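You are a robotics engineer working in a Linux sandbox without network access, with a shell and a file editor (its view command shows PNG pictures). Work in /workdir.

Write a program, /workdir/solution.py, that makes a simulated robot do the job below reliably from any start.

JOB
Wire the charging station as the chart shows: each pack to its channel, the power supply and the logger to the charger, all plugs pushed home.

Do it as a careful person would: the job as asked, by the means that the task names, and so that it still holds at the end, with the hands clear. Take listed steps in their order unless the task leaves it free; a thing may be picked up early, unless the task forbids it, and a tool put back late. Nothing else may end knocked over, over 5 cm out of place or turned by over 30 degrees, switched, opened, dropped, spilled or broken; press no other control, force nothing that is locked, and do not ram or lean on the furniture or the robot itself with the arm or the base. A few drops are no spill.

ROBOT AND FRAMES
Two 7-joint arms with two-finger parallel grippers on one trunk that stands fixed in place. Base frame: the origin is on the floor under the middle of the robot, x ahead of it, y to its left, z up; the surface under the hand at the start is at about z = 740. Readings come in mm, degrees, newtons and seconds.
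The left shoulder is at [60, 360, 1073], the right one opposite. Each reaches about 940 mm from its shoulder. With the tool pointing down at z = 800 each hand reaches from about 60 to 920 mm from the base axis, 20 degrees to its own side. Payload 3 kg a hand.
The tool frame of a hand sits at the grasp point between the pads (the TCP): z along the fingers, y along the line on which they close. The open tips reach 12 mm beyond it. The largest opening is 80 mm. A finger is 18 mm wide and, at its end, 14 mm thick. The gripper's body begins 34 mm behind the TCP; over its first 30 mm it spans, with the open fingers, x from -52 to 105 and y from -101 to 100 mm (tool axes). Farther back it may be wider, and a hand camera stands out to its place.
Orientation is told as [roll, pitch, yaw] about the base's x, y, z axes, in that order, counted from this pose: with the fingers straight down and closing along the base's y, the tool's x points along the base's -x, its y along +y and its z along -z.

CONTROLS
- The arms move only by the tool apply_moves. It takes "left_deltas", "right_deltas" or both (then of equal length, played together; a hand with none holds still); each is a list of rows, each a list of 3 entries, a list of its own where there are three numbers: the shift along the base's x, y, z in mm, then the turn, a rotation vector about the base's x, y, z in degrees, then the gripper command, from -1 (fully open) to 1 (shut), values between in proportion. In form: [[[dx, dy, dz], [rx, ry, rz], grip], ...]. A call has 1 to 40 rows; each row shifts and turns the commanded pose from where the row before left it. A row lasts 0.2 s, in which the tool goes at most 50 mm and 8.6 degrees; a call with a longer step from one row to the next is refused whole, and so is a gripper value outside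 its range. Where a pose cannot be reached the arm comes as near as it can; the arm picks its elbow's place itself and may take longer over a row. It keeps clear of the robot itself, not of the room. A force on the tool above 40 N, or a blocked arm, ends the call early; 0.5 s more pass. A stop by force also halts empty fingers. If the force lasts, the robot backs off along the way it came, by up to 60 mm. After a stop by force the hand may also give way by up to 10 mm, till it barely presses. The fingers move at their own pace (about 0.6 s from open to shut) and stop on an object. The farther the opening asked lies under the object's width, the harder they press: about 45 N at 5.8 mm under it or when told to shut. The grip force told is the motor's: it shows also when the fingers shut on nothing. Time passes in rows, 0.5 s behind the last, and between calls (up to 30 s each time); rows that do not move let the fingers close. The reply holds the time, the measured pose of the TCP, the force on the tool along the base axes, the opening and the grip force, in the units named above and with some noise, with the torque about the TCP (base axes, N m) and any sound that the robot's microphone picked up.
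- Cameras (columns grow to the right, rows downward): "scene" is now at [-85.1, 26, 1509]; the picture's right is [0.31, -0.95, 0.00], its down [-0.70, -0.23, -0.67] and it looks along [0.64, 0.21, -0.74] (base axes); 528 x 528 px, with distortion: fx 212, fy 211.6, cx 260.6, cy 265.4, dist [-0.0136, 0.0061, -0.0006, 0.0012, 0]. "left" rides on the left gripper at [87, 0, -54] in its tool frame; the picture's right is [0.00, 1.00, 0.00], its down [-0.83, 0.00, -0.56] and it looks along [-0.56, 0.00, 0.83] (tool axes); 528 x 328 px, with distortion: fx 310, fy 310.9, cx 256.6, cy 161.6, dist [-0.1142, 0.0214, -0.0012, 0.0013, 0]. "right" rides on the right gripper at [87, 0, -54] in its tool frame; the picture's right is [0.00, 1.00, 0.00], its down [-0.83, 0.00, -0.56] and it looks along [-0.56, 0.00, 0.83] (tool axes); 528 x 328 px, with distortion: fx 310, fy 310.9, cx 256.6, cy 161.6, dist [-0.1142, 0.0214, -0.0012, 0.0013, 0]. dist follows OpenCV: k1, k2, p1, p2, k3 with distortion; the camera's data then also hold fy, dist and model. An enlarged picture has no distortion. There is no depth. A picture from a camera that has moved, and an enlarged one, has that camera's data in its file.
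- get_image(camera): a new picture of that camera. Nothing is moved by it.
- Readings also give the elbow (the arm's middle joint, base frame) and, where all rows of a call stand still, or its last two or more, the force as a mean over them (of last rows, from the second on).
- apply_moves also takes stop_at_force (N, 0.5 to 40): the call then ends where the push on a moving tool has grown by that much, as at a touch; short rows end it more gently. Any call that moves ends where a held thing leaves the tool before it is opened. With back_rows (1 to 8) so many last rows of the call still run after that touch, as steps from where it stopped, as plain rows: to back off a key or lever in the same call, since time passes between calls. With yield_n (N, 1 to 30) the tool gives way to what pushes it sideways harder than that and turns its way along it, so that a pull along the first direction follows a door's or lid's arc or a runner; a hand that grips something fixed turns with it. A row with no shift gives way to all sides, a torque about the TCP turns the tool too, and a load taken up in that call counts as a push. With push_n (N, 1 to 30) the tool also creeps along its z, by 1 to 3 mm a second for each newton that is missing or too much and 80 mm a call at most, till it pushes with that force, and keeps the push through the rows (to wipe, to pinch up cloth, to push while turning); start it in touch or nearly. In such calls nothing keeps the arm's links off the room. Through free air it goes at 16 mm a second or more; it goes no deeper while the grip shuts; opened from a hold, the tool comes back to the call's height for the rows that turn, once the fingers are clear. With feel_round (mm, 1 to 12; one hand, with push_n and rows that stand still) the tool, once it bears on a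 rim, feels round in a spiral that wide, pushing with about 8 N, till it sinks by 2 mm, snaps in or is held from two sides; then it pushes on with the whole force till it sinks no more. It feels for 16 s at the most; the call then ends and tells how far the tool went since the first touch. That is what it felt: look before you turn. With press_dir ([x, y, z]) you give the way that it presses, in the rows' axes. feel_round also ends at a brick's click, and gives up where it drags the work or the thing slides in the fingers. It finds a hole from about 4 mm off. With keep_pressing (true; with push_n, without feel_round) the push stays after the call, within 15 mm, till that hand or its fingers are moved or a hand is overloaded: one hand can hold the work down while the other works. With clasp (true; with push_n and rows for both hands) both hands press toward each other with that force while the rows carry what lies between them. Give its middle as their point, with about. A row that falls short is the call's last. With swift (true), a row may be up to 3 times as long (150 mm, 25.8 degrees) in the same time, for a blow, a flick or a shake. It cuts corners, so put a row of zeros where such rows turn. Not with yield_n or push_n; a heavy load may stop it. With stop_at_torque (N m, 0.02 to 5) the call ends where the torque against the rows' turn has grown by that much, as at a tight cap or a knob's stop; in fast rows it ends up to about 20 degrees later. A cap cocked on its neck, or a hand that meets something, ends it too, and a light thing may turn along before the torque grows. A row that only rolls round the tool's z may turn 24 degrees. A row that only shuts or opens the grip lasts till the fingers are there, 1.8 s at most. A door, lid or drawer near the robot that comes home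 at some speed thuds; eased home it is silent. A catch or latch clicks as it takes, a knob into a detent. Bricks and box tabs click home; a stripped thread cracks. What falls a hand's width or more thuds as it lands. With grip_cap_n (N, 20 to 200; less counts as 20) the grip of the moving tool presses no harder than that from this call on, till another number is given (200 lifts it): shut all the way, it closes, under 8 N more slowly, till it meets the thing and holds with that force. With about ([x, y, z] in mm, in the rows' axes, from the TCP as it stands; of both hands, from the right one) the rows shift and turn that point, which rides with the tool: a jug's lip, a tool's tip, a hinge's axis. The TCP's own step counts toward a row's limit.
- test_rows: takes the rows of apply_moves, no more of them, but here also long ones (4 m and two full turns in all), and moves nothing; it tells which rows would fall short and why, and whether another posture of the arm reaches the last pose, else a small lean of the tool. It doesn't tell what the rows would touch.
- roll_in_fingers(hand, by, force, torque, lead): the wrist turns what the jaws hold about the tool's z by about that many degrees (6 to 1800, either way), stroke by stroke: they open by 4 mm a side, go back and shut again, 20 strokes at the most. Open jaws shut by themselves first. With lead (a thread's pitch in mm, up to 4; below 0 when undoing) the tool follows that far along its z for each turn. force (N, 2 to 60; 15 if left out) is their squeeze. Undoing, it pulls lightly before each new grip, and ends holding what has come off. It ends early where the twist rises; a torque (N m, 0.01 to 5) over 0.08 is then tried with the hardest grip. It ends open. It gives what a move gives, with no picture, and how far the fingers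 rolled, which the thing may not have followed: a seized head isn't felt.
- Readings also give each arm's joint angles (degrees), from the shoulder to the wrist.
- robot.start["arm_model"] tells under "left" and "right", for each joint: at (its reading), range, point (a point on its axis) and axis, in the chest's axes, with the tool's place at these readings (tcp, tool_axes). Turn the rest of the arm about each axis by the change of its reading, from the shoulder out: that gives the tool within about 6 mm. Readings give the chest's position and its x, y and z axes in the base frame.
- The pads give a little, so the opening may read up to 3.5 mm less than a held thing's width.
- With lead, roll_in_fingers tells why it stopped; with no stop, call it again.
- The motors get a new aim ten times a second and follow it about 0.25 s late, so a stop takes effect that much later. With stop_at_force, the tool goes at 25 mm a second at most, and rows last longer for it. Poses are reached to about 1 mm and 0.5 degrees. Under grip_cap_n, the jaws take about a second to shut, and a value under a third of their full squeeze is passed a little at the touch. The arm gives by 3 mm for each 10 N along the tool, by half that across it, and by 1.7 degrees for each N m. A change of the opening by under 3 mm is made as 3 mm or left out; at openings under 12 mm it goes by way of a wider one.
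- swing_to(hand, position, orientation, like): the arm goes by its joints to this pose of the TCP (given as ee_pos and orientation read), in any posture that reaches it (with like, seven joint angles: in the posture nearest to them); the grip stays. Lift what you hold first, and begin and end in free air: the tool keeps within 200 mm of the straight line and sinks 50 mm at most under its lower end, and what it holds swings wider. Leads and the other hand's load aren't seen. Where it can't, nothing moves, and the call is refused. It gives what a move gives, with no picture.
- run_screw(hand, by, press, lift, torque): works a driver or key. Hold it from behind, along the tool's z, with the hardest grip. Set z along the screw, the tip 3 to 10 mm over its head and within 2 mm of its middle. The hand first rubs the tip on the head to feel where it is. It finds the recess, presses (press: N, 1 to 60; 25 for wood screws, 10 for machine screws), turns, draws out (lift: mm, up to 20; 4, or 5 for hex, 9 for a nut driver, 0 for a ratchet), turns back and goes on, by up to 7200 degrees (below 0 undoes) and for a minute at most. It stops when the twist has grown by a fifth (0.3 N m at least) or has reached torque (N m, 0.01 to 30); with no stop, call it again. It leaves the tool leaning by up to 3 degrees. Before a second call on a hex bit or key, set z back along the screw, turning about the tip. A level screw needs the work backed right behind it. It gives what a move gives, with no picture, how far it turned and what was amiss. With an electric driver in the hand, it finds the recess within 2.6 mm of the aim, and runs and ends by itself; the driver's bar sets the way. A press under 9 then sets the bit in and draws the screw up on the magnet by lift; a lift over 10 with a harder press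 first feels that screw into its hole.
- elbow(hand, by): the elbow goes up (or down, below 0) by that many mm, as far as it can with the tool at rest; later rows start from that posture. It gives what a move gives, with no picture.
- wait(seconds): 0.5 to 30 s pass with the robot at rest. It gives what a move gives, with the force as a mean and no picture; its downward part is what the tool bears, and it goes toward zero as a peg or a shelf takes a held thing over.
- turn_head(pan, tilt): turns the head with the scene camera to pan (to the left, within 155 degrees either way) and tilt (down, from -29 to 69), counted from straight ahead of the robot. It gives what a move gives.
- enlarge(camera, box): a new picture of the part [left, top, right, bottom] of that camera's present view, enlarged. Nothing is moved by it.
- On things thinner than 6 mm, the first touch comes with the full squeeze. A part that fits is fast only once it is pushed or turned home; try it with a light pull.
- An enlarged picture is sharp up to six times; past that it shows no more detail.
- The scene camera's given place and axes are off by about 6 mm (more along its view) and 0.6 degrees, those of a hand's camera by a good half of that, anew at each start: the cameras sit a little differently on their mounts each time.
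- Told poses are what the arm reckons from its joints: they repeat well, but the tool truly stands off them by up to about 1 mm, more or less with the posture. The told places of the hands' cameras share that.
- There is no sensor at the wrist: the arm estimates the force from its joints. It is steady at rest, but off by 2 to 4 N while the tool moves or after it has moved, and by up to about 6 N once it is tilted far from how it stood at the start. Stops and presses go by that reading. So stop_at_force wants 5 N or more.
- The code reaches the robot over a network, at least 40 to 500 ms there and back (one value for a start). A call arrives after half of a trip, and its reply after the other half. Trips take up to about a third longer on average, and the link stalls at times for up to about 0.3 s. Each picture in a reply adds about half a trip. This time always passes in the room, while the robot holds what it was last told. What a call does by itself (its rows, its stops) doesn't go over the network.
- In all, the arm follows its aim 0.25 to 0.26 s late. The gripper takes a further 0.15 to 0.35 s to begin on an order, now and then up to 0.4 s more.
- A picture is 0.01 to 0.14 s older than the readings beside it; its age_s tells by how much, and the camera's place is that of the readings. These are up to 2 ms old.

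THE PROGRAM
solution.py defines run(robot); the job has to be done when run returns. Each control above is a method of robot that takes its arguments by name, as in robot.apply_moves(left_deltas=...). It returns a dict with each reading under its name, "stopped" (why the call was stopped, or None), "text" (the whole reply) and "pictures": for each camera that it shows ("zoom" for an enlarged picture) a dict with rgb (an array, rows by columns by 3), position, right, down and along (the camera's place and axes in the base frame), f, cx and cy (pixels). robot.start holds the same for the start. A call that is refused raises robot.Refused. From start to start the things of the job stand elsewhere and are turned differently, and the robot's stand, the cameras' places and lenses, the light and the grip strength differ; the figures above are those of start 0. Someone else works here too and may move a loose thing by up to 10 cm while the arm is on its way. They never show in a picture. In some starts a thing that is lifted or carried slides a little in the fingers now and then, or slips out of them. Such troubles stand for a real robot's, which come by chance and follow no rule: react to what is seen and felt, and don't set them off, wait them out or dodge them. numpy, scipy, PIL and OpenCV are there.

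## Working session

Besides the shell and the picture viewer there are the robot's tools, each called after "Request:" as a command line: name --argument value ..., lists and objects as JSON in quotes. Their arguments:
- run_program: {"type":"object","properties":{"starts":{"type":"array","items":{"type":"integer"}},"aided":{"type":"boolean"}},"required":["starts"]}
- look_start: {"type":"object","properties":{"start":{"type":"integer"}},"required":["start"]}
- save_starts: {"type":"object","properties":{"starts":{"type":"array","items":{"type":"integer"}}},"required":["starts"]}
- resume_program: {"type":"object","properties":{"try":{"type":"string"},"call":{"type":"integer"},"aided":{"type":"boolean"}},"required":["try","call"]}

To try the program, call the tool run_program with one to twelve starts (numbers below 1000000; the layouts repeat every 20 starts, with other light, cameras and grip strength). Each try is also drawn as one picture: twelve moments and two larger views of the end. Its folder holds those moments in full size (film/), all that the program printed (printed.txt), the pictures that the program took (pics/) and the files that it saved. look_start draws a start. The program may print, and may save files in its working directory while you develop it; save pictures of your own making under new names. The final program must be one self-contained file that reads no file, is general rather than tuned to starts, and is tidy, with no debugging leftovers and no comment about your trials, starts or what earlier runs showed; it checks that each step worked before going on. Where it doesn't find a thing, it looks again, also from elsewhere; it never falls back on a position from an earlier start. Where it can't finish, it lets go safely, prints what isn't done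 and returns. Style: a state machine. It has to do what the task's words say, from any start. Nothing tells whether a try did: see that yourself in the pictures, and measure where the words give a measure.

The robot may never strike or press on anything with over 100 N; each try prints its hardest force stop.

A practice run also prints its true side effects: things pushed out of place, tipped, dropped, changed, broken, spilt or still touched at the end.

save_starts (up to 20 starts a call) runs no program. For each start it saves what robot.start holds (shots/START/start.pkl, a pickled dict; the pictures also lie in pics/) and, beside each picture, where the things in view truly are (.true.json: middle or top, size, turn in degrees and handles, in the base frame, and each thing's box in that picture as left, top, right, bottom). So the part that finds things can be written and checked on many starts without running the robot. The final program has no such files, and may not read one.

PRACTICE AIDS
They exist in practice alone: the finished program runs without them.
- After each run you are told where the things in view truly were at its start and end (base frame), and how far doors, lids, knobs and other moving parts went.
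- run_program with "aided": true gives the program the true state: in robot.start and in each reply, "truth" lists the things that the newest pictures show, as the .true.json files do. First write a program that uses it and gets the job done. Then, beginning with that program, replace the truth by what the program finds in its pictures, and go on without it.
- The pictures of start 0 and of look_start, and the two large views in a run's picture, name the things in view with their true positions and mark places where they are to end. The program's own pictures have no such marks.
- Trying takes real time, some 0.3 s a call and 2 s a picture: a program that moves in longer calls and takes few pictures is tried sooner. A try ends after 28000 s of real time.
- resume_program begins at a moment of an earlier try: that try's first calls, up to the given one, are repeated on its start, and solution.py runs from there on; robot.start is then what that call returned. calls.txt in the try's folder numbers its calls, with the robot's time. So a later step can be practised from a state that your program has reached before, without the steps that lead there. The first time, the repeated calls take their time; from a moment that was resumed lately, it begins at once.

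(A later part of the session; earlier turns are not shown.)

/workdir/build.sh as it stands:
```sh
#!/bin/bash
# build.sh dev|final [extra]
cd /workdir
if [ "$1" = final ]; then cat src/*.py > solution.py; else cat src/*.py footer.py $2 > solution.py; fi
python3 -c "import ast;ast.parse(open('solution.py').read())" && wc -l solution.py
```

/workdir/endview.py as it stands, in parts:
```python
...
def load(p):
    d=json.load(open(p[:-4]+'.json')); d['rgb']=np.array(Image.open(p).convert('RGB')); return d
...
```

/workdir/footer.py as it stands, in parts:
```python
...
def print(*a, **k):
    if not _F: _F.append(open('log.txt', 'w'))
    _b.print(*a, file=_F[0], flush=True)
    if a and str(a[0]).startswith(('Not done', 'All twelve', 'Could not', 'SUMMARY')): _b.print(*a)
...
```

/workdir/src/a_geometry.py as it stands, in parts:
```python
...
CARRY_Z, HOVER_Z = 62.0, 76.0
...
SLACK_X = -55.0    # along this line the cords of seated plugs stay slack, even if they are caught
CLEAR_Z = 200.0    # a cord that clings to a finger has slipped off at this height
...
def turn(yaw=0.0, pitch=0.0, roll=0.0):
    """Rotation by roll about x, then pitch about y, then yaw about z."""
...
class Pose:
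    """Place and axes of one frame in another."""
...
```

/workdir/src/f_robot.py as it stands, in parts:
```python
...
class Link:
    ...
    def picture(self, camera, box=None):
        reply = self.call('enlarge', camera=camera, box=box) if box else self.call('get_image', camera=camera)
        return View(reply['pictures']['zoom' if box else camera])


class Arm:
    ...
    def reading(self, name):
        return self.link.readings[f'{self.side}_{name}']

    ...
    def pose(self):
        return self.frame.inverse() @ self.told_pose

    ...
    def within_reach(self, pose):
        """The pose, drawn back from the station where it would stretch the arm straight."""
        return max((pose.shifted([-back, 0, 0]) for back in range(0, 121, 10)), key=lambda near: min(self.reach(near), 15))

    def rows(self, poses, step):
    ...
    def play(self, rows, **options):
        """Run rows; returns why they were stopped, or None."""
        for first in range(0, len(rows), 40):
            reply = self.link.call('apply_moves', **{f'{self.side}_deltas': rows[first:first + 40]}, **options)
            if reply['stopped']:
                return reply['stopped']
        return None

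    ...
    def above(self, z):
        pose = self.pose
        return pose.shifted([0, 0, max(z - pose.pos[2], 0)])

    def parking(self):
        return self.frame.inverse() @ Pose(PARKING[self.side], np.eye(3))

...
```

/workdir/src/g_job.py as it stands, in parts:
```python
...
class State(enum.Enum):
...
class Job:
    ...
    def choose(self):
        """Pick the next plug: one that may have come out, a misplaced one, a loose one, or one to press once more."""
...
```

View /workdir/tmp/m.png

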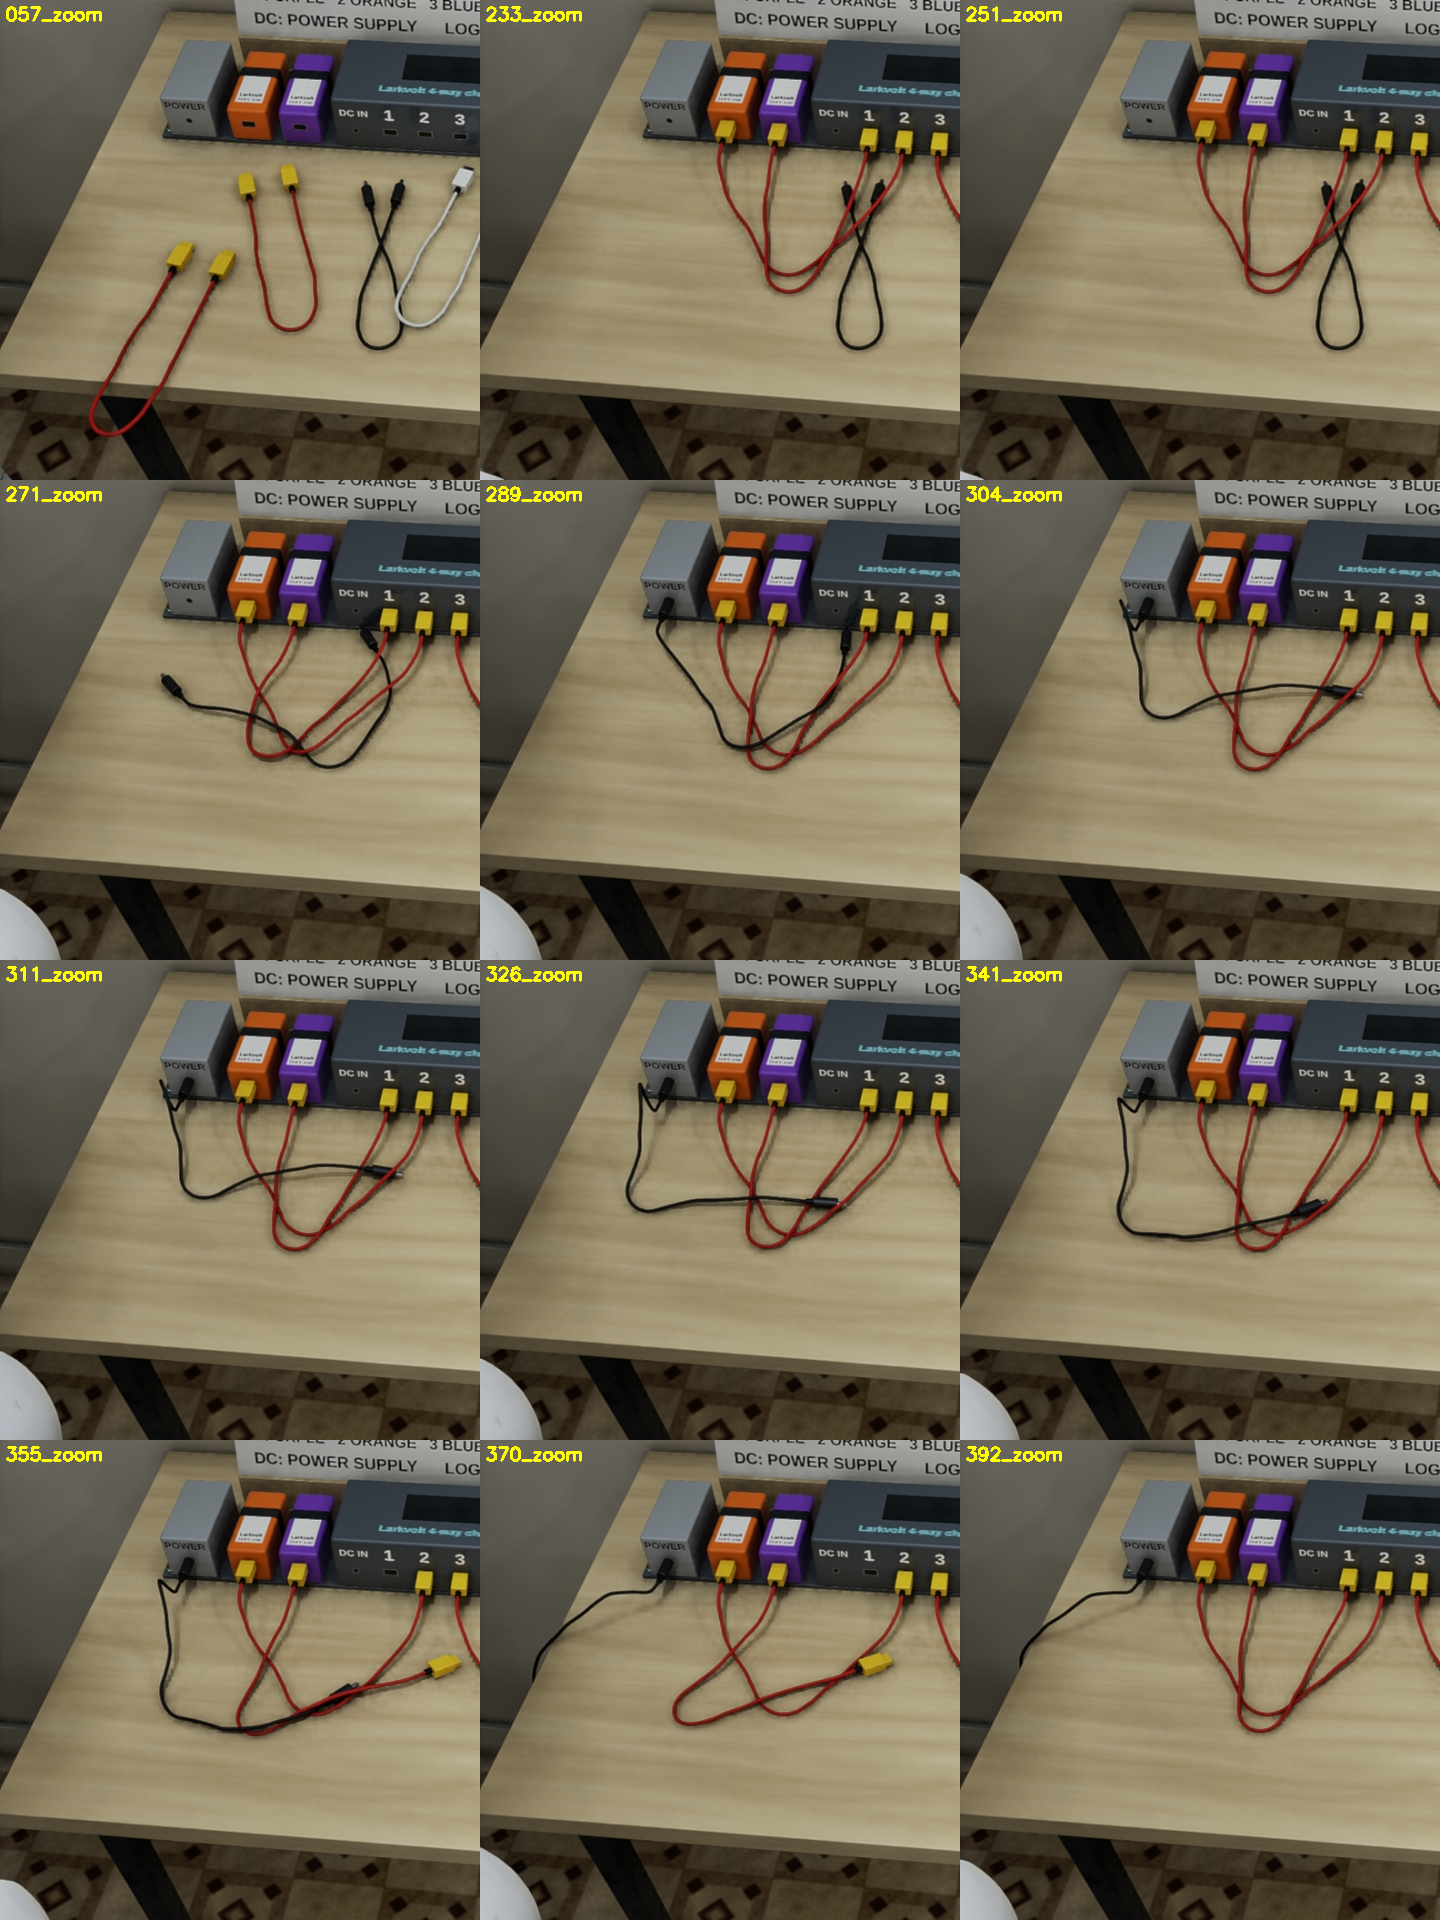

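```bash
cd /workdir && cp solution.py old/sol_042_final.py && cp -r src old/src_042 && python3 - <<'E'
import cv2,numpy as np,json
d='runs/042_start198/pics/'
names=['292_left','307_left','314_left','329_left','358_left','373_left','397_left','401_right','404_right','406_right','414_left','417_right','421_right','423_right','431_left','434_right','438_left','446_left','449_right','460_left','463_right']
ims=[]
for n in names:
    im=cv2.imread(d+n+'.png'); j=json.load(open(d+n+'.json'))
    print(n,np.round(j['position']),np.round(j['along'],2))
    cv2.putText(im,n,(5,20),0,0.6,(0,255,255),2); ims.append(im)
m=np.vstack([np.hstack(ims[i:i+3]) for i in range(0,21,3)])
cv2.imwrite('tmp/m.png',m[:328*4]); cv2.imwrite('tmp/m2.png',m[328*4:])
E
cat src/f_robot.py; sed -n 1,75p src/a_geometry.py
```

```text
292_left [459. 280. 867.] [ 0.48  0.28 -0.83]
307_left [519. 393. 866.] [ 0.38 -0.41 -0.83]
314_left [502. 419. 868.] [ 0.35 -0.44 -0.83]
329_left [538. 418. 867.] [ 0.08 -0.55 -0.83]
358_left [478. 295. 867.] [ 0.12  0.55 -0.83]
373_left [494. 197. 872.] [ 0.64 -0.19 -0.74]
397_left [ 405.  254. 1105.] [ 0.4   0.   -0.92]
401_right [ 405.   -6. 1108.] [ 0.41 -0.   -0.91]
404_right [ 407. -367.  876.] [ 0.5   0.45 -0.74]
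406_right [ 467. -395.  862.] [ 0.06  0.63 -0.77]
414_left [ 405.  255. 1105.] [ 0.41 -0.   -0.91]
417_right [ 405.   -5. 1109.] [ 0.41 -0.   -0.91]
421_right [ 391. -347.  876.] [ 0.62  0.27 -0.74]
423_right [ 438. -393.  862.] [ 0.26  0.57 -0.78]
431_left [ 404.  255. 1105.] [ 0.41 -0.   -0.91]
434_right [ 406.   -6. 1108.] [ 0.41  0.01 -0.91]
438_left [291. 458. 867.] [ 0.56  0.   -0.83]
446_left [ 405.  255. 1105.] [ 0.41  0.   -0.91]
449_right [ 405.   -6. 1108.] [ 0.41  0.   -0.91]
460_left [ 405.  253. 1105.] [ 0.41  0.01 -0.91]
463_right [ 405.   -6. 1109.] [ 0.41  0.   -0.91]
# --------------------------------------------------------------------------
# The robot
# --------------------------------------------------------------------------
class Setback(Exception):
    """A step did not work out."""


class Link:
    """The robot, with its latest readings and the sounds that it has heard."""

    def __init__(self, robot):
        self.robot, self.readings, self.sounds = robot, robot.start, []

    def call(self, control, **arguments):
        try:
            reply = getattr(self.robot, control)(**arguments)
        except self.robot.Refused as refusal:
            raise Setback(f'{control} was refused: {refusal}')
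        if 'left_ee_pos' in reply:
            self.readings = reply
        self.sounds += [line for line in reply['text'].splitlines() if line.startswith('heard')]
        return reply

    def heard(self, sound):
        """How often this sound was heard since it was last asked for."""
        count = sum(line.count(sound) for line in self.sounds)
        self.sounds = [line.replace(sound, '') for line in self.sounds]
        return count

    def picture(self, camera, box=None):
        reply = self.call('enlarge', camera=camera, box=box) if box else self.call('get_image', camera=camera)
        return View(reply['pictures']['zoom' if box else camera])


class Arm:
    """One arm with its hand and camera. Poses are those of the hand in the station's frame."""

    def __init__(self, link, side):
        self.link, self.side = link, side
        self.frame = BASE                           # the station as this arm reckons it
        self.mount = None                           # correction of its camera's place
        self.opening = 80.0
        self.start_posture = list(self.reading('joint angles'))

    def reading(self, name):
        return self.link.readings[f'{self.side}_{name}']

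    @property
    def told_pose(self):
        return Pose(self.reading('ee_pos'), turn(*self.reading('orientation')[::-1]))

    @property
    def pose(self):
        return self.frame.inverse() @ self.told_pose

    def reach(self, pose):
        """How far this pose lies within the arm's outer and inner limits."""
        told = self.frame @ pose
        wrist = told([0, 0, 207]) - SHOULDER[self.side]
        along = wrist @ told.axes
        return min(719.4 - np.hypot(along[2], norm(along[:2]) - 88), norm(wrist[:2]) - 300)

    def within_reach(self, pose):
        """The pose, drawn back from the station where it would stretch the arm straight."""
        return max((pose.shifted([-back, 0, 0]) for back in range(0, 121, 10)), key=lambda near: min(self.reach(near), 15))

    def rows(self, poses, step):
        rows, now, grip = [], self.told_pose, float(np.clip(1 - self.opening / 40, -1, 1))
        for pose in poses:
            goal = self.frame @ pose
            shift = goal.pos - now.pos
            spin = Rotation.from_matrix(goal.axes @ now.axes.T).as_rotvec(degrees=True)
            count = int(max(norm(shift) / step, norm(spin) / 7.5)) + 1
            rows += [[(shift / count).tolist(), (spin / count).tolist(), grip]] * count
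            now = goal
        return rows + [[[0, 0, 0], [0, 0, 0], grip]]

    def play(self, rows, **options):
        """Run rows; returns why they were stopped, or None."""
        for first in range(0, len(rows), 40):
            reply = self.link.call('apply_moves', **{f'{self.side}_deltas': rows[first:first + 40]}, **options)
            if reply['stopped']:
                return reply['stopped']
        return None

    def move(self, *poses, step=45.0, **options):
        """Go through the poses and make sure that the last one is reached."""
        stopped = self.play(self.rows(poses, step), **options)
        miss = poses[-1].inverse() @ self.pose
        if norm(miss.pos) > 4 or Rotation.from_matrix(miss.axes).magnitude() > 0.06:
            raise Setback(stopped or f'the {self.side} hand did not get there')

    def feel(self, *poses, force, step=5.0):
        """Go through the poses until the hand touches something; returns whether it did."""
        return bool(self.play(self.rows(poses, step), stop_at_force=force))

    def grip(self, opening):
        """Open or shut the fingers; returns the width that they come to."""
        self.opening = opening
        self.play(self.rows([], 1) * 2)
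        return self.reading('width')

    def look(self, box=None):
        return self.link.picture(self.side, box).seen_from(self.frame, self.mount)

    def above(self, z):
        pose = self.pose
        return pose.shifted([0, 0, max(z - pose.pos[2], 0)])

    def parking(self):
        return self.frame.inverse() @ Pose(PARKING[self.side], np.eye(3))

    @property
    def parked(self):
        return norm(self.told_pose.pos - PARKING[self.side]) < 15

    def park(self):
        """Get out of the head camera's sight. The hand opens and rises over the sockets, so that cords slip off it."""
        x, y, z = self.pose.pos
        if z < CARRY_Z - 10:
            self.play(self.rows([self.above(CARRY_Z - 6)], 20))
        if z < CLEAR_Z - 10:
            self.opening = max(self.opening, 50)
            rise = [Pose([max(x, SLACK_X), y, height], turn(self.pose.yaw)) for height in (max(z, 90), CLEAR_Z)]
            self.play(self.rows([self.within_reach(pose) for pose in rise], 20))
        if not self.parked:
            self.play(self.rows([self.above(CLEAR_Z), self.parking()], 45))
        if not self.parked and self.pose.pos[2] > CLEAR_Z - 40:
            self.link.call('swing_to', hand=self.side, position=list(PARKING[self.side]), orientation=[0, 0, 0],
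                           like=self.start_posture)
        if not self.parked:
            self.move(self.parking())
        if self.reading('elbow')[2] < LOW_ELBOW:
            self.link.call('elbow', hand=self.side, by=240)


"""Wire the charging station as its chart shows.

All planning is done in the station's frame: the origin lies on the table under
the middle of the row of sockets, x runs into the sockets, y to the left, z up.
Lengths are in mm, angles in degrees.
"""
import copy
import enum
import functools
import itertools

import cv2
import numpy as np
from scipy import ndimage
from scipy.optimize import least_squares
from scipy.spatial.transform import Rotation

# --------------------------------------------------------------------------
# Shapes of the equipment
# --------------------------------------------------------------------------
TABLE_Z = 740.0
SOCKET_Z = 32.0
SOCKET_Y = np.array([295, 225, 165, 100, 60, 20, -20, -60, -100, -165, -225, -295.0])
SOCKET_KIND = ['black', 'yellow', 'yellow', 'black', 'yellow', 'yellow',
               'yellow', 'yellow', 'white', 'yellow', 'yellow', 'white']
SOCKET_NAMES = ['the power supply', 'the outer left pack', 'the inner left pack', 'DC IN', 'channel 1', 'channel 2',
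                'channel 3', 'channel 4', 'LOG', 'the inner right pack', 'the outer right pack', 'the logger']
SUPPLY, DC_IN, LOG, LOGGER = 0, 3, 8, 11
PACKS = (1, 2, 9, 10)
CHANNELS = (4, 5, 6, 7)
PACK_HUES = {'orange': 22, 'green': 125, 'blue': 215, 'purple': 272}
HOLE = {'yellow': (15.0, 7.9), 'white': (13.4, 5.7), 'black': (6.6, 6.6)}
# Blocks of the station: front x, middle y, half width, top z.
STATION_BLOCKS = ([(-6, 0, 331, 8), (0, 0, 124, 76)]
                  + [(0, SOCKET_Y[k], 22, 55) for k in PACKS]
                  + [(0, SOCKET_Y[k], 27, 64) for k in (SUPPLY, LOGGER)])
TABLE_FRONT, TABLE_LEFT = -335.0, 398.0
# Along a plug from its middle: rear of the body, shoulder, tip; then its width.
PLUG_SIZE = {'yellow': (-17.0, 9.0, 17.0, 17.0), 'white': (-17.5, 8.5, 17.5, 17.0), 'black': (-18.0, 8.0, 18.0, 12.0)}
LEAST_OUTLINE = {'yellow': 25, 'white': 15, 'black': 5}
PLUG_HEIGHT, RELIEF = 12.0, 7.0
CORD_COLOUR = {'yellow': 'red', 'white': 'white', 'black': 'black'}
CORD_RADIUS, CORD_LENGTH = 2.0, 403.0
CHART_CORNERS = ((180, 330, 100), (180, -330, 330))

# A hand's frame sits at its grasp point: x ahead, y along the closing line, z up the fingers.
PAD_CORNER = (-9.0, 9.1, -9.45)
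FINGER_TIP, FINGER = 12.0, 14.0    # reach beyond the grasp point, thickness
SHOULDER = {'left': np.array([60, 360, 1073.0]), 'right': np.array([60, -360, 1073.0])}
PARKING = {'left': (460, 570, 1030), 'right': (440, -420, 1030)}
LOW_ELBOW = 1370.0  # in the base frame: an elbow that sags further brings the joints near their limits
HEAD_MOUNT_SPREAD, HAND_MOUNT_SPREAD = (6, 0.6), (3, 0.35)    # how far a camera sits off its told place and axes
TILT = 15.0
CARRY_Z, HOVER_Z = 62.0, 76.0
TURNING_Z = 94.0   # at this height the fingertips pass over the charger
SLACK_X = -55.0    # along this line the cords of seated plugs stay slack, even if they are caught
CLEAR_Z = 200.0    # a cord that clings to a finger has slipped off at this height
SWEEP_Z = 13.3     # fingertips at this height pass over a plug that lies flat
MOST_TRIES = 40    # on one loose plug
PATIENCE = 4       # tries on a loose plug before a seated one is taken out to make room
MOST_PRESSES = 3   # tries on a seated plug
MOST_RESEATS = 2   # times that a plug which gives way to a press is plugged in afresh


# --------------------------------------------------------------------------
# Geometry
# --------------------------------------------------------------------------
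def turn(yaw=0.0, pitch=0.0, roll=0.0):
    """Rotation by roll about x, then pitch about y, then yaw about z."""
    a, b, c = np.radians([yaw, pitch, roll])
    ca, sa, cb, sb, cc, sc = np.cos(a), np.sin(a), np.cos(b), np.sin(b), np.cos(c), np.sin(c)
    return np.array([[ca * cb, ca * sb * sc - sa * cc, ca * sb * cc + sa * sc],
                     [sa * cb, sa * sb * sc + ca * cc, sa * sb * cc - ca * sc],
                     [-sb, cb * sc, cb * cc]])
```

View /workdir/tmp/m.png

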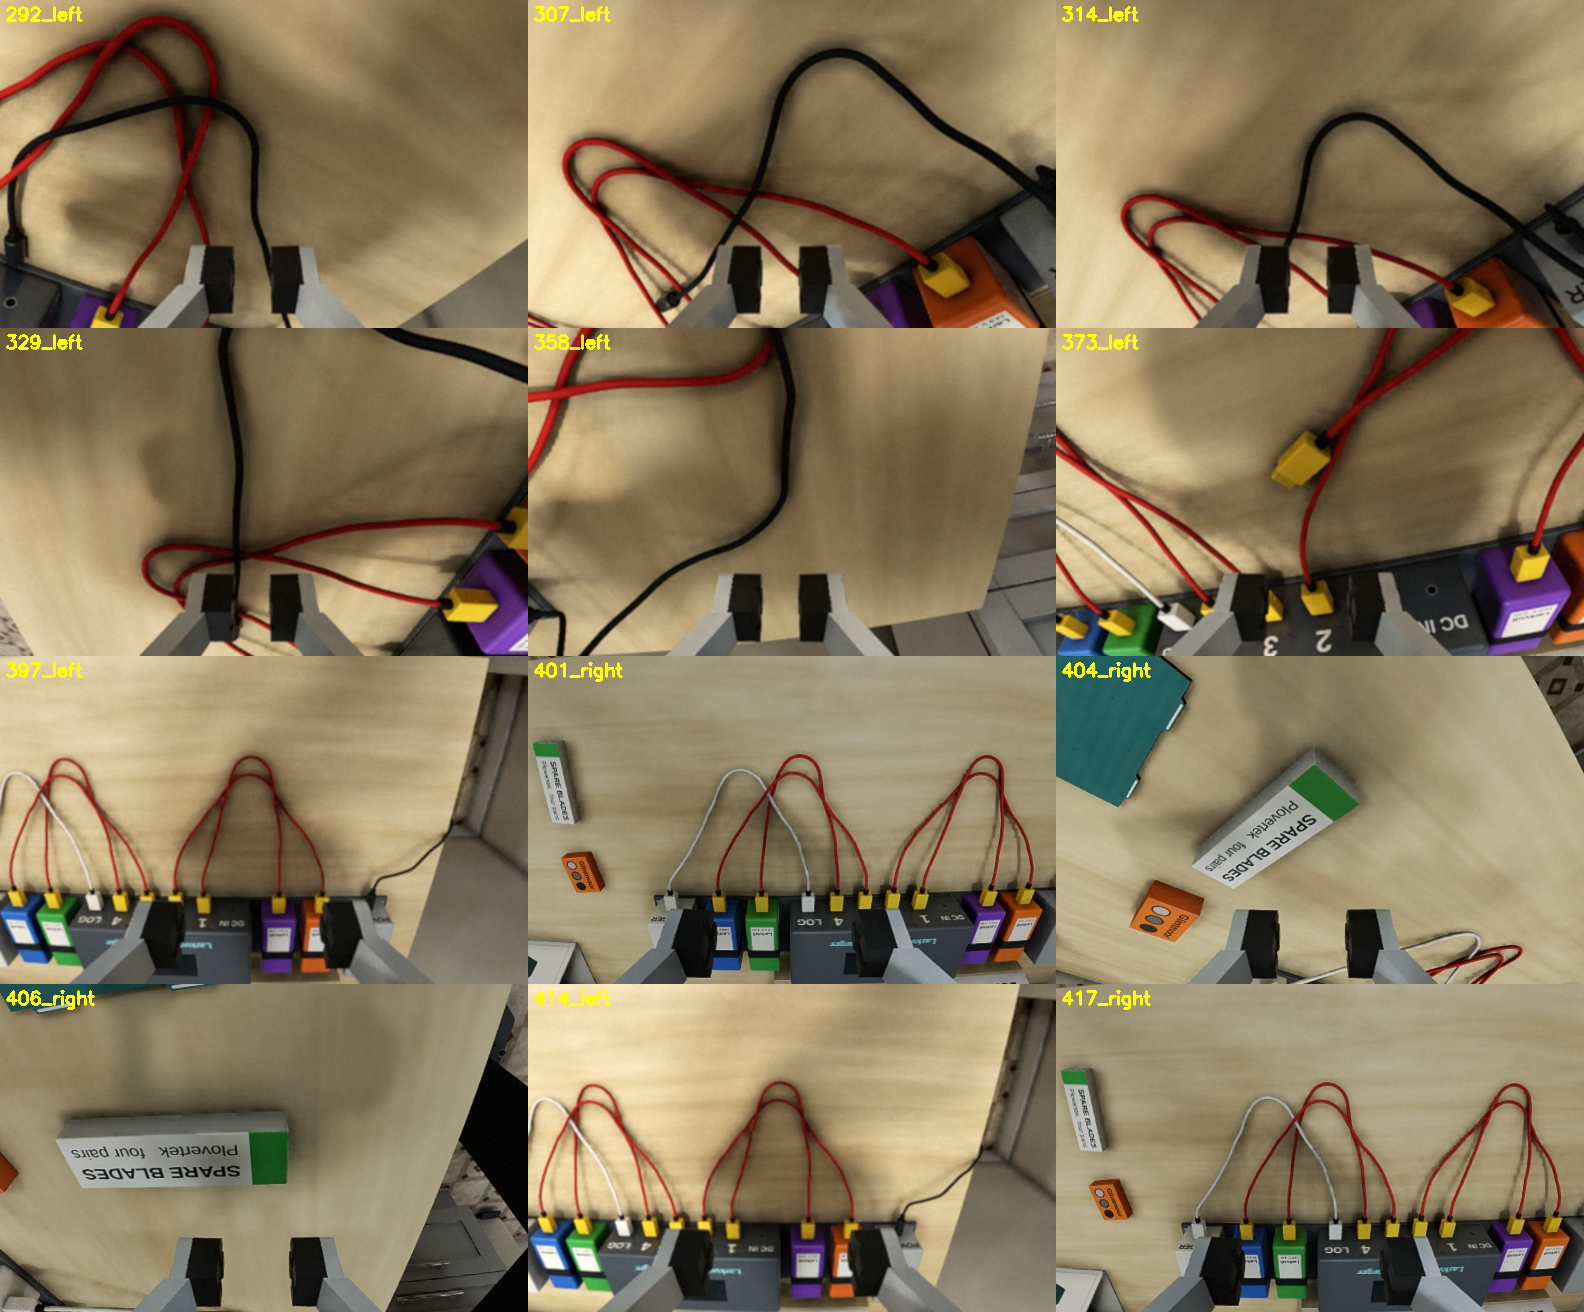

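View /workdir/tmp/m2.png

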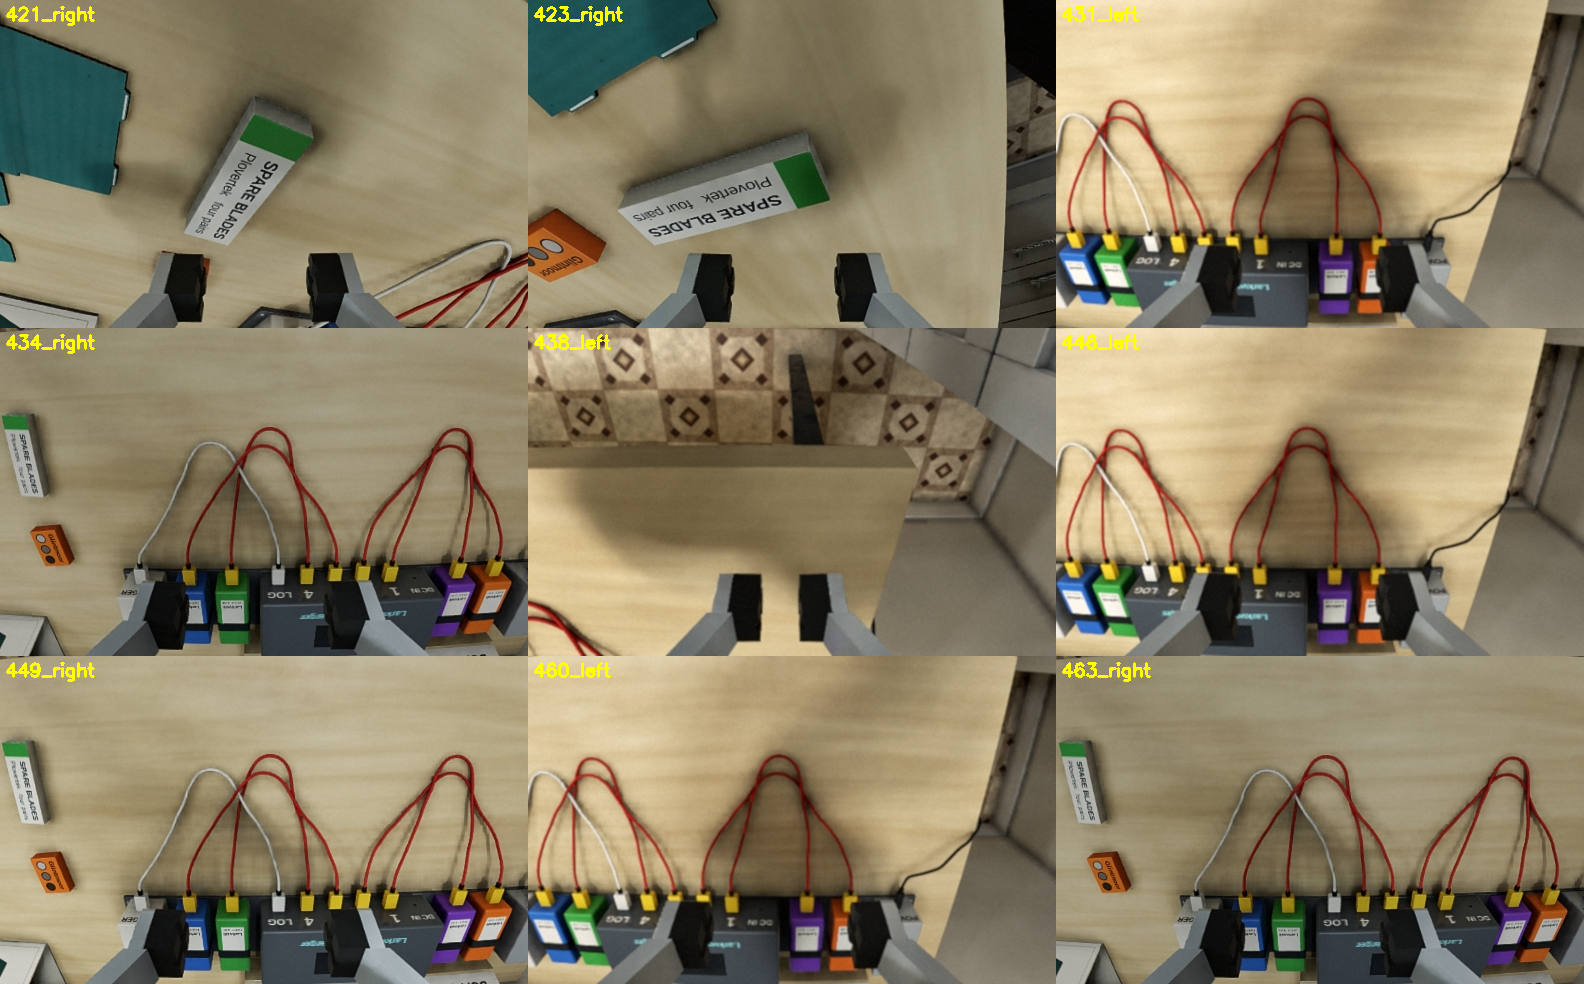

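```bash
cd /workdir && cat x_drop.py | cut -c1-220 | head -40; echo ------; cat mkres.py | cut -c1-260; echo -----; sed -n 75,212p src/a_geometry.py | grep -n "^def \|^class \|    def "; ls runs/042_start198; cat runs/042_start198/pics/355_zoom.json
```

```text
def _EXTRA(job):
    job.run()
    for k, back, side in ((5, 16, 0), (2, 14, 8), (7, 16, -8), (3, 16, 0), (8, 16, 5)):
        if job.link.robot.n > 950 or not all(p.firm for p in job.plugs): break
        plug = next(p for p in job.plugs if p.socket == k)
        print('EXPERIMENT drop', k)
        job.grasp = job.seated_grasp(plug, Way.UNPLUG); arm = job.grasp.arm
        try:
            job.approach(); job.straddle(); arm.grip(0)
            arm.move(arm.pose.shifted([-back, 0, 0]), step=2)
            job.link.heard('pop')
            arm.move(Pose(arm.pose.pos + [0, side, 0], turn(2 * side, -15)))
            arm.grip(27); arm.move(arm.above(76))
            plug.socket, plug.firm, plug.handled = None, False, True
        except Setback as e:
            print('EXPERIMENT failed', e); job.let_go()
        state = State.SURVEY; n = job.link.robot.n
        while state is not State.DONE:
            if state is State.CHOOSE and (job.link.robot.n > n + 260 or all(p.firm for p in job.plugs)): state = State.FINISH
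            try: state = getattr(job, state.name.lower())()
            except Setback as e: print(f'{state.name}: {e}'); state = State.RECOVER
------
"""mkres.py 017_66:262 016_55:279 ... -> x_res.py: resumes the job at a saved survey (picked by the start time), for N calls"""
import sys,pickle,glob,re,numpy as np
def plain(x):
    if isinstance(x,np.ndarray): return x.tolist()
    if isinstance(x,dict): return {k:plain(v) for k,v in x.items()}
    if isinstance(x,(list,tuple)): return [plain(v) for v in x]
    if isinstance(x,np.generic): return x.item()
    return x
S={}
for a in sys.argv[2:]:
    tag,n=a.split(':'); d=glob.glob('runs/'+tag.replace('_','_start'))[0]
    t=float(re.search(r'^ *%s +([\d.]+) s'%n,open(d+'/calls.txt').read(),re.M)[1])
    S[t]=(int(n),plain(pickle.load(open(d+'/states.pkl','rb'))[int(n)]))
open('x_res.py','w').write('''

_RES = %r
def _EXTRA(job):
    t = min(_RES, key=lambda t: abs(t - job.link.readings['t'])); n, s = _RES[t]
    P = lambda p: p and Pose(p[0], np.array(p[1]))
    job.link.robot.n = n
    job.frame, job.mount = P(s['frame']), P(s['mount'])
    for a, (f, m) in zip(job.arms, s['arms']): a.frame, a.mount, a.opening = P(f), P(m), a.reading('width')
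    for p, q in zip(job.plugs, s['plugs']):
        p.pose, p.socket, p.goal, p.mate, p.firm = P(q['pose']), q['socket'], q['goal'], job.plugs[q['mate']], q['socket'] is not None
    for a, b in ((2, 4), (1, 5), (10, 6), (9, 7), (0, 3), (11, 8)): job.partner.update({a: b, b: a})
    job.scene = job.link.picture('scene'); job.link.robot.n = n - 2
    state = State.SURVEY
    while state is not State.DONE:
        if state is State.CHOOSE and (job.link.robot.n > n + %s or all(p.firm for p in job.plugs)): state = State.FINISH
        try: state = getattr(job, state.name.lower())()
        except Setback as e: print(f'{state.name}: {e}'); state = State.RECOVER
''' % (S, sys.argv[1]))
-----
3:def wrap(angle):
7:def norm(v):
11:def grid(*axes):
15:def ramp(x, zero, one):
19:def crossings(first, second):
21:    def cross(u, v):
30:class Pose:
33:    def __init__(self, pos, axes):
36:    def __call__(self, points):
39:    def __matmul__(self, other):
42:    def inverse(self):
45:    def shifted(self, shift):
49:    def yaw(self):
53:    def pitch(self):
60:def small_pose(x):
64:def level_pose(x):
68:def socket_place(k):
72:def seated_pose(k):
76:def sample(image, uv):
82:class View:
85:    def __init__(self, picture):
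93:    def seen_from(self, frame, mount=None):
99:    def project(self, points):
109:    def margin(self, points):
114:    def colours(self, points):
118:    def box(self, points):
123:    def box_round(self, point, radius):
129:def plane_points(origin, across, down, across_range, down_range, step):
134:def sub_pixel(profile, i):
calls.txt
film
film.png
pics
printed.txt
solution.py
{"position": [-83.8, 7.4, 1505.2], "right": [0.0922, -0.9957, -0.0001], "down": [-0.7661, -0.0709, -0.6388], "along": [0.6361, 0.0589, -0.7694], "f": 1037.1, "cx": 521.9, "cy": 293.1, "age_s": 0.05}
```

```bash
cd /workdir && cat > x_peek.py <<'E'

def _EXTRA(job):
    r = job.link.readings
    _b.print({k: v for k, v in r.items() if k.startswith(('t', 'left', 'stopped')) and k != 'truth'})
    if r['t'] < 1:
        state = State.FIND_STATION
        while state is not State.CHOOSE: state = getattr(job, state.name.lower())()
        job.choose()
        return
    arm = job.arms[0]
    arm.frame = Pose([700, 125, 740], np.eye(3)); arm.opening = arm.reading('width')
    def snap():
        job.link.picture('scene', [120, 150, 330, 360]); job.link.picture('left'); job.link.picture('scene')
    snap()
    if r['t'] < 700:
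        x, y, z = arm.pose.pos
        arm.play(arm.rows([arm.above(CARRY_Z - 6)], 20)); snap()
        arm.opening = 50
        arm.play(arm.rows([arm.within_reach(Pose([max(x, SLACK_X), y, h], turn(arm.pose.yaw))) for h in (90, CLEAR_Z)], 20)); snap()
        arm.play(arm.rows([arm.above(CLEAR_Z), arm.parking()], 45)); snap()
E
./build.sh dev x_peek.py
```

```text
2255 solution.py
```

Request:
resume_program --try "042_start198" --call 319 --aided true

```text
start 198: the program ran to its end; ended at 685 s after 15 calls; force stops 0; side effects: none; picture: runs/043_start198/film.png
truly, at the start (base frame, mm): black power lead middle [513.0, 169.0, 744.0]; black power plug middle [627.0, 202.0, 747.0], turned 108.0 degrees; black power plug middle [633.0, 168.0, 746.0], turned 85.0 degrees; red charging lead middle [398.0, 379.0, 742.0]; yellow charging plug middle [521.0, 383.0, 746.0], turned -99.0 degrees; yellow charging plug middle [513.0, 336.0, 746.0], turned -99.0 degrees; red charging lead middle [524.0, 274.0, 743.0]; yellow charging plug middle [628.0, 339.0, 746.0], turned -69.0 degrees; yellow charging plug middle [645.0, 294.0, 746.0], turned -69.0 degrees; red charging lead middle [483.0, -94.0, 745.0]; yellow charging plug middle [566.0, -5.0, 746.0], turned -56.0 degrees; yellow charging plug middle [598.0, -45.0, 746.0], turned -59.0 degrees; red charging lead middle [511.0, -139.0, 744.0]; yellow charging plug middle [630.0, -170.0, 746.0], turned -117.0 degrees; yellow charging plug middle [609.0, -213.0, 746.0], turned -117.0 degrees; white data lead middle [540.0, 107.0, 744.0]
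truly, at the end (base frame, mm): black power lead middle [591.0, 514.0, 688.0]; black power plug middle [690.0, 421.0, 772.0], turned 86.0 degrees; red charging lead middle [553.0, 297.0, 751.0]; yellow charging plug middle [691.0, 290.0, 772.0], turned -90.0 degrees; yellow charging plug middle [584.0, 164.0, 747.0], turned -146.0 degrees; red charging lead middle [583.0, 250.0, 753.0]; yellow charging plug middle [691.0, 350.0, 772.0], turned -90.0 degrees; yellow charging plug middle [691.0, 145.0, 771.0], turned -90.0 degrees; red charging lead middle [574.0, 11.0, 753.0]; yellow charging plug middle [691.0, 65.0, 772.0], turned -90.0 degrees; yellow charging plug middle [691.0, -40.0, 772.0], turned -90.0 degrees; red charging lead middle [582.0, 3.0, 758.0]; yellow charging plug middle [691.0, 105.0, 772.0], turned -90.0 degrees; yellow charging plug middle [691.0, -100.0, 772.0], turned -90.0 degrees; white data lead middle [582.0, -64.0, 755.0]; white data plug middle [691.0, 25.0, 772.0], turned -90.0 degrees
{'stopped': None, 'text': "t: 675.6\nleft_ee_pos: [561.5, 464.8, 759.1]\nleft_orientation: [0.2, 0.1, 62.3]\nleft_wrist_force: [-0.1, 1.7, -0.1]\nleft_mean force: [-0.09, 1.44, -0.26]\nleft_wrist_torque: [-0.15, 0.05, 0.11]\nleft_width: 32.2\nleft_finger_force: 0.1\nleft_joint angles: [-13.3, 29.8, 1.2, 132.3, -2.0, 18.1, 51.9]\nleft_elbow: [282.8, 411.0, 1306.0]\nright_ee_pos: [439.1, -419.8, 1030.1]\nright_orientation: [0.2, 0.2, -0.2]\nright_wrist_force: [0.1, 0.0, -0.4]\nright_mean force: [0.23, 0.04, -0.4]\nright_wrist_torque: [0.22, 0.08, -0.16]\nright_width: 49.9\nright_finger_force: 0.0\nright_joint angles: [-7.1, -25.9, -1.9, 151.4, -0.8, 54.7, -8.1]\nright_elbow: [-4.0, -355.1, 1392.8]\nleft joints allow a turn about the tool's z of: [300.0, -110.0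]\nchest position: [0.1, 0.0, 1072.9]\nchest axes: [[1.0, 0.0, 0.0], [0.0, 1.0, 0.0], [0.0, 0.0, 1.0]]\nhead pan, tilt: [5.3, 50.3]", 't': 675.6, 'left_ee_pos': [561.5, 464.8, 759.1], 'left_orientation': [0.2, 0.1, 62.3], 'left_wrist_force': [-0.1, 1.7, -0.1], 'left_mean force': [-0.09, 1.44, -0.26], 'left_wrist_torque': [-0.15, 0.05, 0.11], 'left_width': 32.2, 'left_finger_force': 0.1, 'left_joint angles': [-13.3, 29.8, 1.2, 132.3, -2.0, 18.1, 51.9], 'left_elbow': [282.8, 411.0, 1306.0], "left joints allow a turn about the tool's z of": [300.0, -110.0]}
```

Request:
resume_program --try "042_start198" --call 400 --aided true

```text
start 198: the program ran to its end; ended at 867 s after 3 calls; force stops 1, the hardest at 52 N; side effects: none; picture: runs/044_start198/film.png
truly, at the start (base frame, mm): black power lead middle [513.0, 169.0, 744.0]; black power plug middle [627.0, 202.0, 747.0], turned 108.0 degrees; black power plug middle [633.0, 168.0, 746.0], turned 85.0 degrees; red charging lead middle [398.0, 379.0, 742.0]; yellow charging plug middle [521.0, 383.0, 746.0], turned -99.0 degrees; yellow charging plug middle [513.0, 336.0, 746.0], turned -99.0 degrees; red charging lead middle [524.0, 274.0, 743.0]; yellow charging plug middle [628.0, 339.0, 746.0], turned -69.0 degrees; yellow charging plug middle [645.0, 294.0, 746.0], turned -69.0 degrees; red charging lead middle [483.0, -94.0, 745.0]; yellow charging plug middle [566.0, -5.0, 746.0], turned -56.0 degrees; yellow charging plug middle [598.0, -45.0, 746.0], turned -59.0 degrees; red charging lead middle [511.0, -139.0, 744.0]; yellow charging plug middle [630.0, -170.0, 746.0], turned -117.0 degrees; yellow charging plug middle [609.0, -213.0, 746.0], turned -117.0 degrees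; white data lead middle [540.0, 107.0, 744.0]
truly, at the end (base frame, mm): black power lead middle [593.0, 513.0, 688.0]; black power plug middle [690.0, 421.0, 772.0], turned 87.0 degrees; red charging lead middle [574.0, 245.0, 756.0]; yellow charging plug middle [691.0, 290.0, 772.0], turned -90.0 degrees; yellow charging plug middle [691.0, 185.0, 772.0], turned -90.0 degrees; red charging lead middle [582.0, 247.0, 753.0]; yellow charging plug middle [691.0, 350.0, 772.0], turned -90.0 degrees; yellow charging plug middle [691.0, 145.0, 771.0], turned -90.0 degrees; red charging lead middle [574.0, 11.0, 753.0]; yellow charging plug middle [691.0, 65.0, 772.0], turned -90.0 degrees; yellow charging plug middle [691.0, -40.0, 772.0], turned -90.0 degrees; red charging lead middle [582.0, 3.0, 758.0]; yellow charging plug middle [691.0, 105.0, 772.0], turned -90.0 degrees; yellow charging plug middle [691.0, -100.0, 772.0], turned -90.0 degrees; white data lead middle [582.0, -64.0, 755.0]; white data plug middle [691.0, 25.0, 772.0], turned -90.0 degrees
{'stopped': 'stopped in row 8 (left hand): the force on the tool passed its limit at 52 N (the readings are from after the stop); the commanded pose is now the measured one', 'text': "t: 866.4\nleft_ee_pos: [355.3, 459.8, 833.8]\nleft_orientation: [0.8, -0.2, 0.1]\nleft_wrist_force: [1.8, 2.6, -0.2]\nleft_wrist_torque: [-0.33, 0.27, 0.08]\nleft_width: 13.2\nleft_finger_force: 0.1\nleft_joint angles: [-11.7, -5.2, -8.3, 171.9, -6.3, 12.8, -13.8]\nleft_elbow: [108.9, 382.0, 1394.9]\nright_ee_pos: [440.2, -421.0, 1030.3]\nright_orientation: [0.0, 0.1, 0.0]\nright_wrist_force: [0.4, 0.9, 0.1]\nright_wrist_torque: [0.08, 0.21, 0.08]\nright_width: 49.9\nright_finger_force: 0.0\nright_joint angles: [-3.4, -25.8, -5.6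, 151.2, -3.0, 54.6, -6.7]\nright_elbow: [-4.0, -363.9, 1393.0]\nleft joints allow a turn about the tool's z of: [220.0, -140.0]\nchest position: [0.1, 0.1, 1072.9]\nchest axes: [[1.0, -0.0002, 0.0], [0.0002, 1.0, -0.0001], [0.0, 0.0001, 1.0]]\nhead pan, tilt: [5.3, 50.3]\nstops so far: 1, the hardest at 52 N\nstopped in row 8 (left hand): the force on the tool passed its limit at 52 N (the readings are from after the stop); the commanded pose is now the measured one", 't': 866.4, 'left_ee_pos': [355.3, 459.8, 833.8], 'left_orientation': [0.8, -0.2, 0.1], 'left_wrist_force': [1.8, 2.6, -0.2], 'left_wrist_torque': [-0.33, 0.27, 0.08], 'left_width': 13.2, 'left_finger_force': 0.1, 'left_joint angles': [-11.7, -5.2, -8.3, 171.9, -6.3, 12.8, -13.8], 'left_elbow': [108.9, 382.0, 1394.9], "left joints allow a turn about the tool's z of": [220.0, -140.0], 'stopped in row 8 (left hand)': 'the force on the tool passed its limit at 52 N (the readings are from after the stop); the commanded pose is now the measured one'}
```

Request:
run_program --starts '[198]' --aided true

```text
start 198: the program ran to its end; ended at 55 s after 49 calls; force stops 0; side effects: none; picture: runs/045_start198/film.png
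truly, at the start (base frame, mm): black power lead middle [513.0, 169.0, 744.0]; black power plug middle [627.0, 202.0, 747.0], turned 108.0 degrees; black power plug middle [633.0, 168.0, 746.0], turned 85.0 degrees; red charging lead middle [398.0, 379.0, 742.0]; yellow charging plug middle [521.0, 383.0, 746.0], turned -99.0 degrees; yellow charging plug middle [513.0, 336.0, 746.0], turned -99.0 degrees; red charging lead middle [524.0, 274.0, 743.0]; yellow charging plug middle [628.0, 339.0, 746.0], turned -69.0 degrees; yellow charging plug middle [645.0, 294.0, 746.0], turned -69.0 degrees; red charging lead middle [483.0, -94.0, 745.0]; yellow charging plug middle [566.0, -5.0, 746.0], turned -56.0 degrees; yellow charging plug middle [598.0, -45.0, 746.0], turned -59.0 degrees; red charging lead middle [511.0, -139.0, 744.0]; yellow charging plug middle [630.0, -170.0, 746.0], turned -117.0 degrees; yellow charging plug middle [609.0, -213.0, 746.0], turned -117.0 degrees; white data lead middle [540.0, 107.0, 744.0]
truly, at the end (base frame, mm): black power lead middle [513.0, 169.0, 744.0]; black power plug middle [627.0, 202.0, 747.0], turned 108.0 degrees; black power plug middle [633.0, 168.0, 746.0], turned 85.0 degrees; red charging lead middle [398.0, 379.0, 742.0]; yellow charging plug middle [521.0, 383.0, 746.0], turned -99.0 degrees; yellow charging plug middle [513.0, 336.0, 746.0], turned -99.0 degrees; red charging lead middle [524.0, 274.0, 743.0]; yellow charging plug middle [628.0, 339.0, 746.0], turned -69.0 degrees; yellow charging plug middle [645.0, 294.0, 746.0], turned -69.0 degrees; red charging lead middle [483.0, -94.0, 745.0]; yellow charging plug middle [566.0, -5.0, 746.0], turned -56.0 degrees; yellow charging plug middle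 [598.0, -45.0, 746.0], turned -59.0 degrees; red charging lead middle [511.0, -139.0, 744.0]; yellow charging plug middle [630.0, -170.0, 746.0], turned -117.0 degrees; yellow charging plug middle [609.0, -213.0, 746.0], turned -117.0 degrees; white data lead middle [540.0, 107.0, 744.0]
{'stopped': None, 'text': 't: 0.0\nleft_ee_pos: [422.0, 395.2, 1110.7]\nleft_orientation: [0.0, 0.0, -0.1]\nleft_wrist_force: [0.0, 0.0, 0.0]\nleft_wrist_torque: [0.0, 0.0, 0.0]\nleft_width: 79.9\nleft_finger_force: 0.0\nleft_joint angles: [-2.7, -34.7, -2.4, 145.9, -1.5, 68.8, -4.2]\nleft_elbow: [-51.8, 358.1, 1380.1]\nright_ee_pos: [672.5, -45.3, 1015.4]\nright_orientation: [0.0, 0.0, 0.1]\nright_wrist_force: [0.0, 0.0, 0.0]\nright_wrist_torque: [0.0, 0.0, 0.0]\nright_width: 79.9\nright_finger_force: 0.1\nright_joint angles: [23.0, 27.6, 5.1, 88.2, -2.6, 64.3, 28.6]\nright_elbow: [259.0, -267.0, 1315.0]\nchest position: [0.1, 0.0, 1072.9]\nchest axes: [[1.0, 0.0, 0.0], [0.0, 1.0, 0.0], [0.0, 0.0, 1.0]]\nhead pan, tilt: [5.3, 50.3]', 't': 0.0, 'left_ee_pos': [422.0, 395.2, 1110.7], 'left_orientation': [0.0, 0.0, -0.1], 'left_wrist_force': [0.0, 0.0, 0.0], 'left_wrist_torque': [0.0, 0.0, 0.0], 'left_width': 79.9, 'left_finger_force': 0.0, 'left_joint angles': [-2.7, -34.7, -2.4, 145.9, -1.5, 68.8, -4.2], 'left_elbow': [-51.8, 358.1, 1380.1]}
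```

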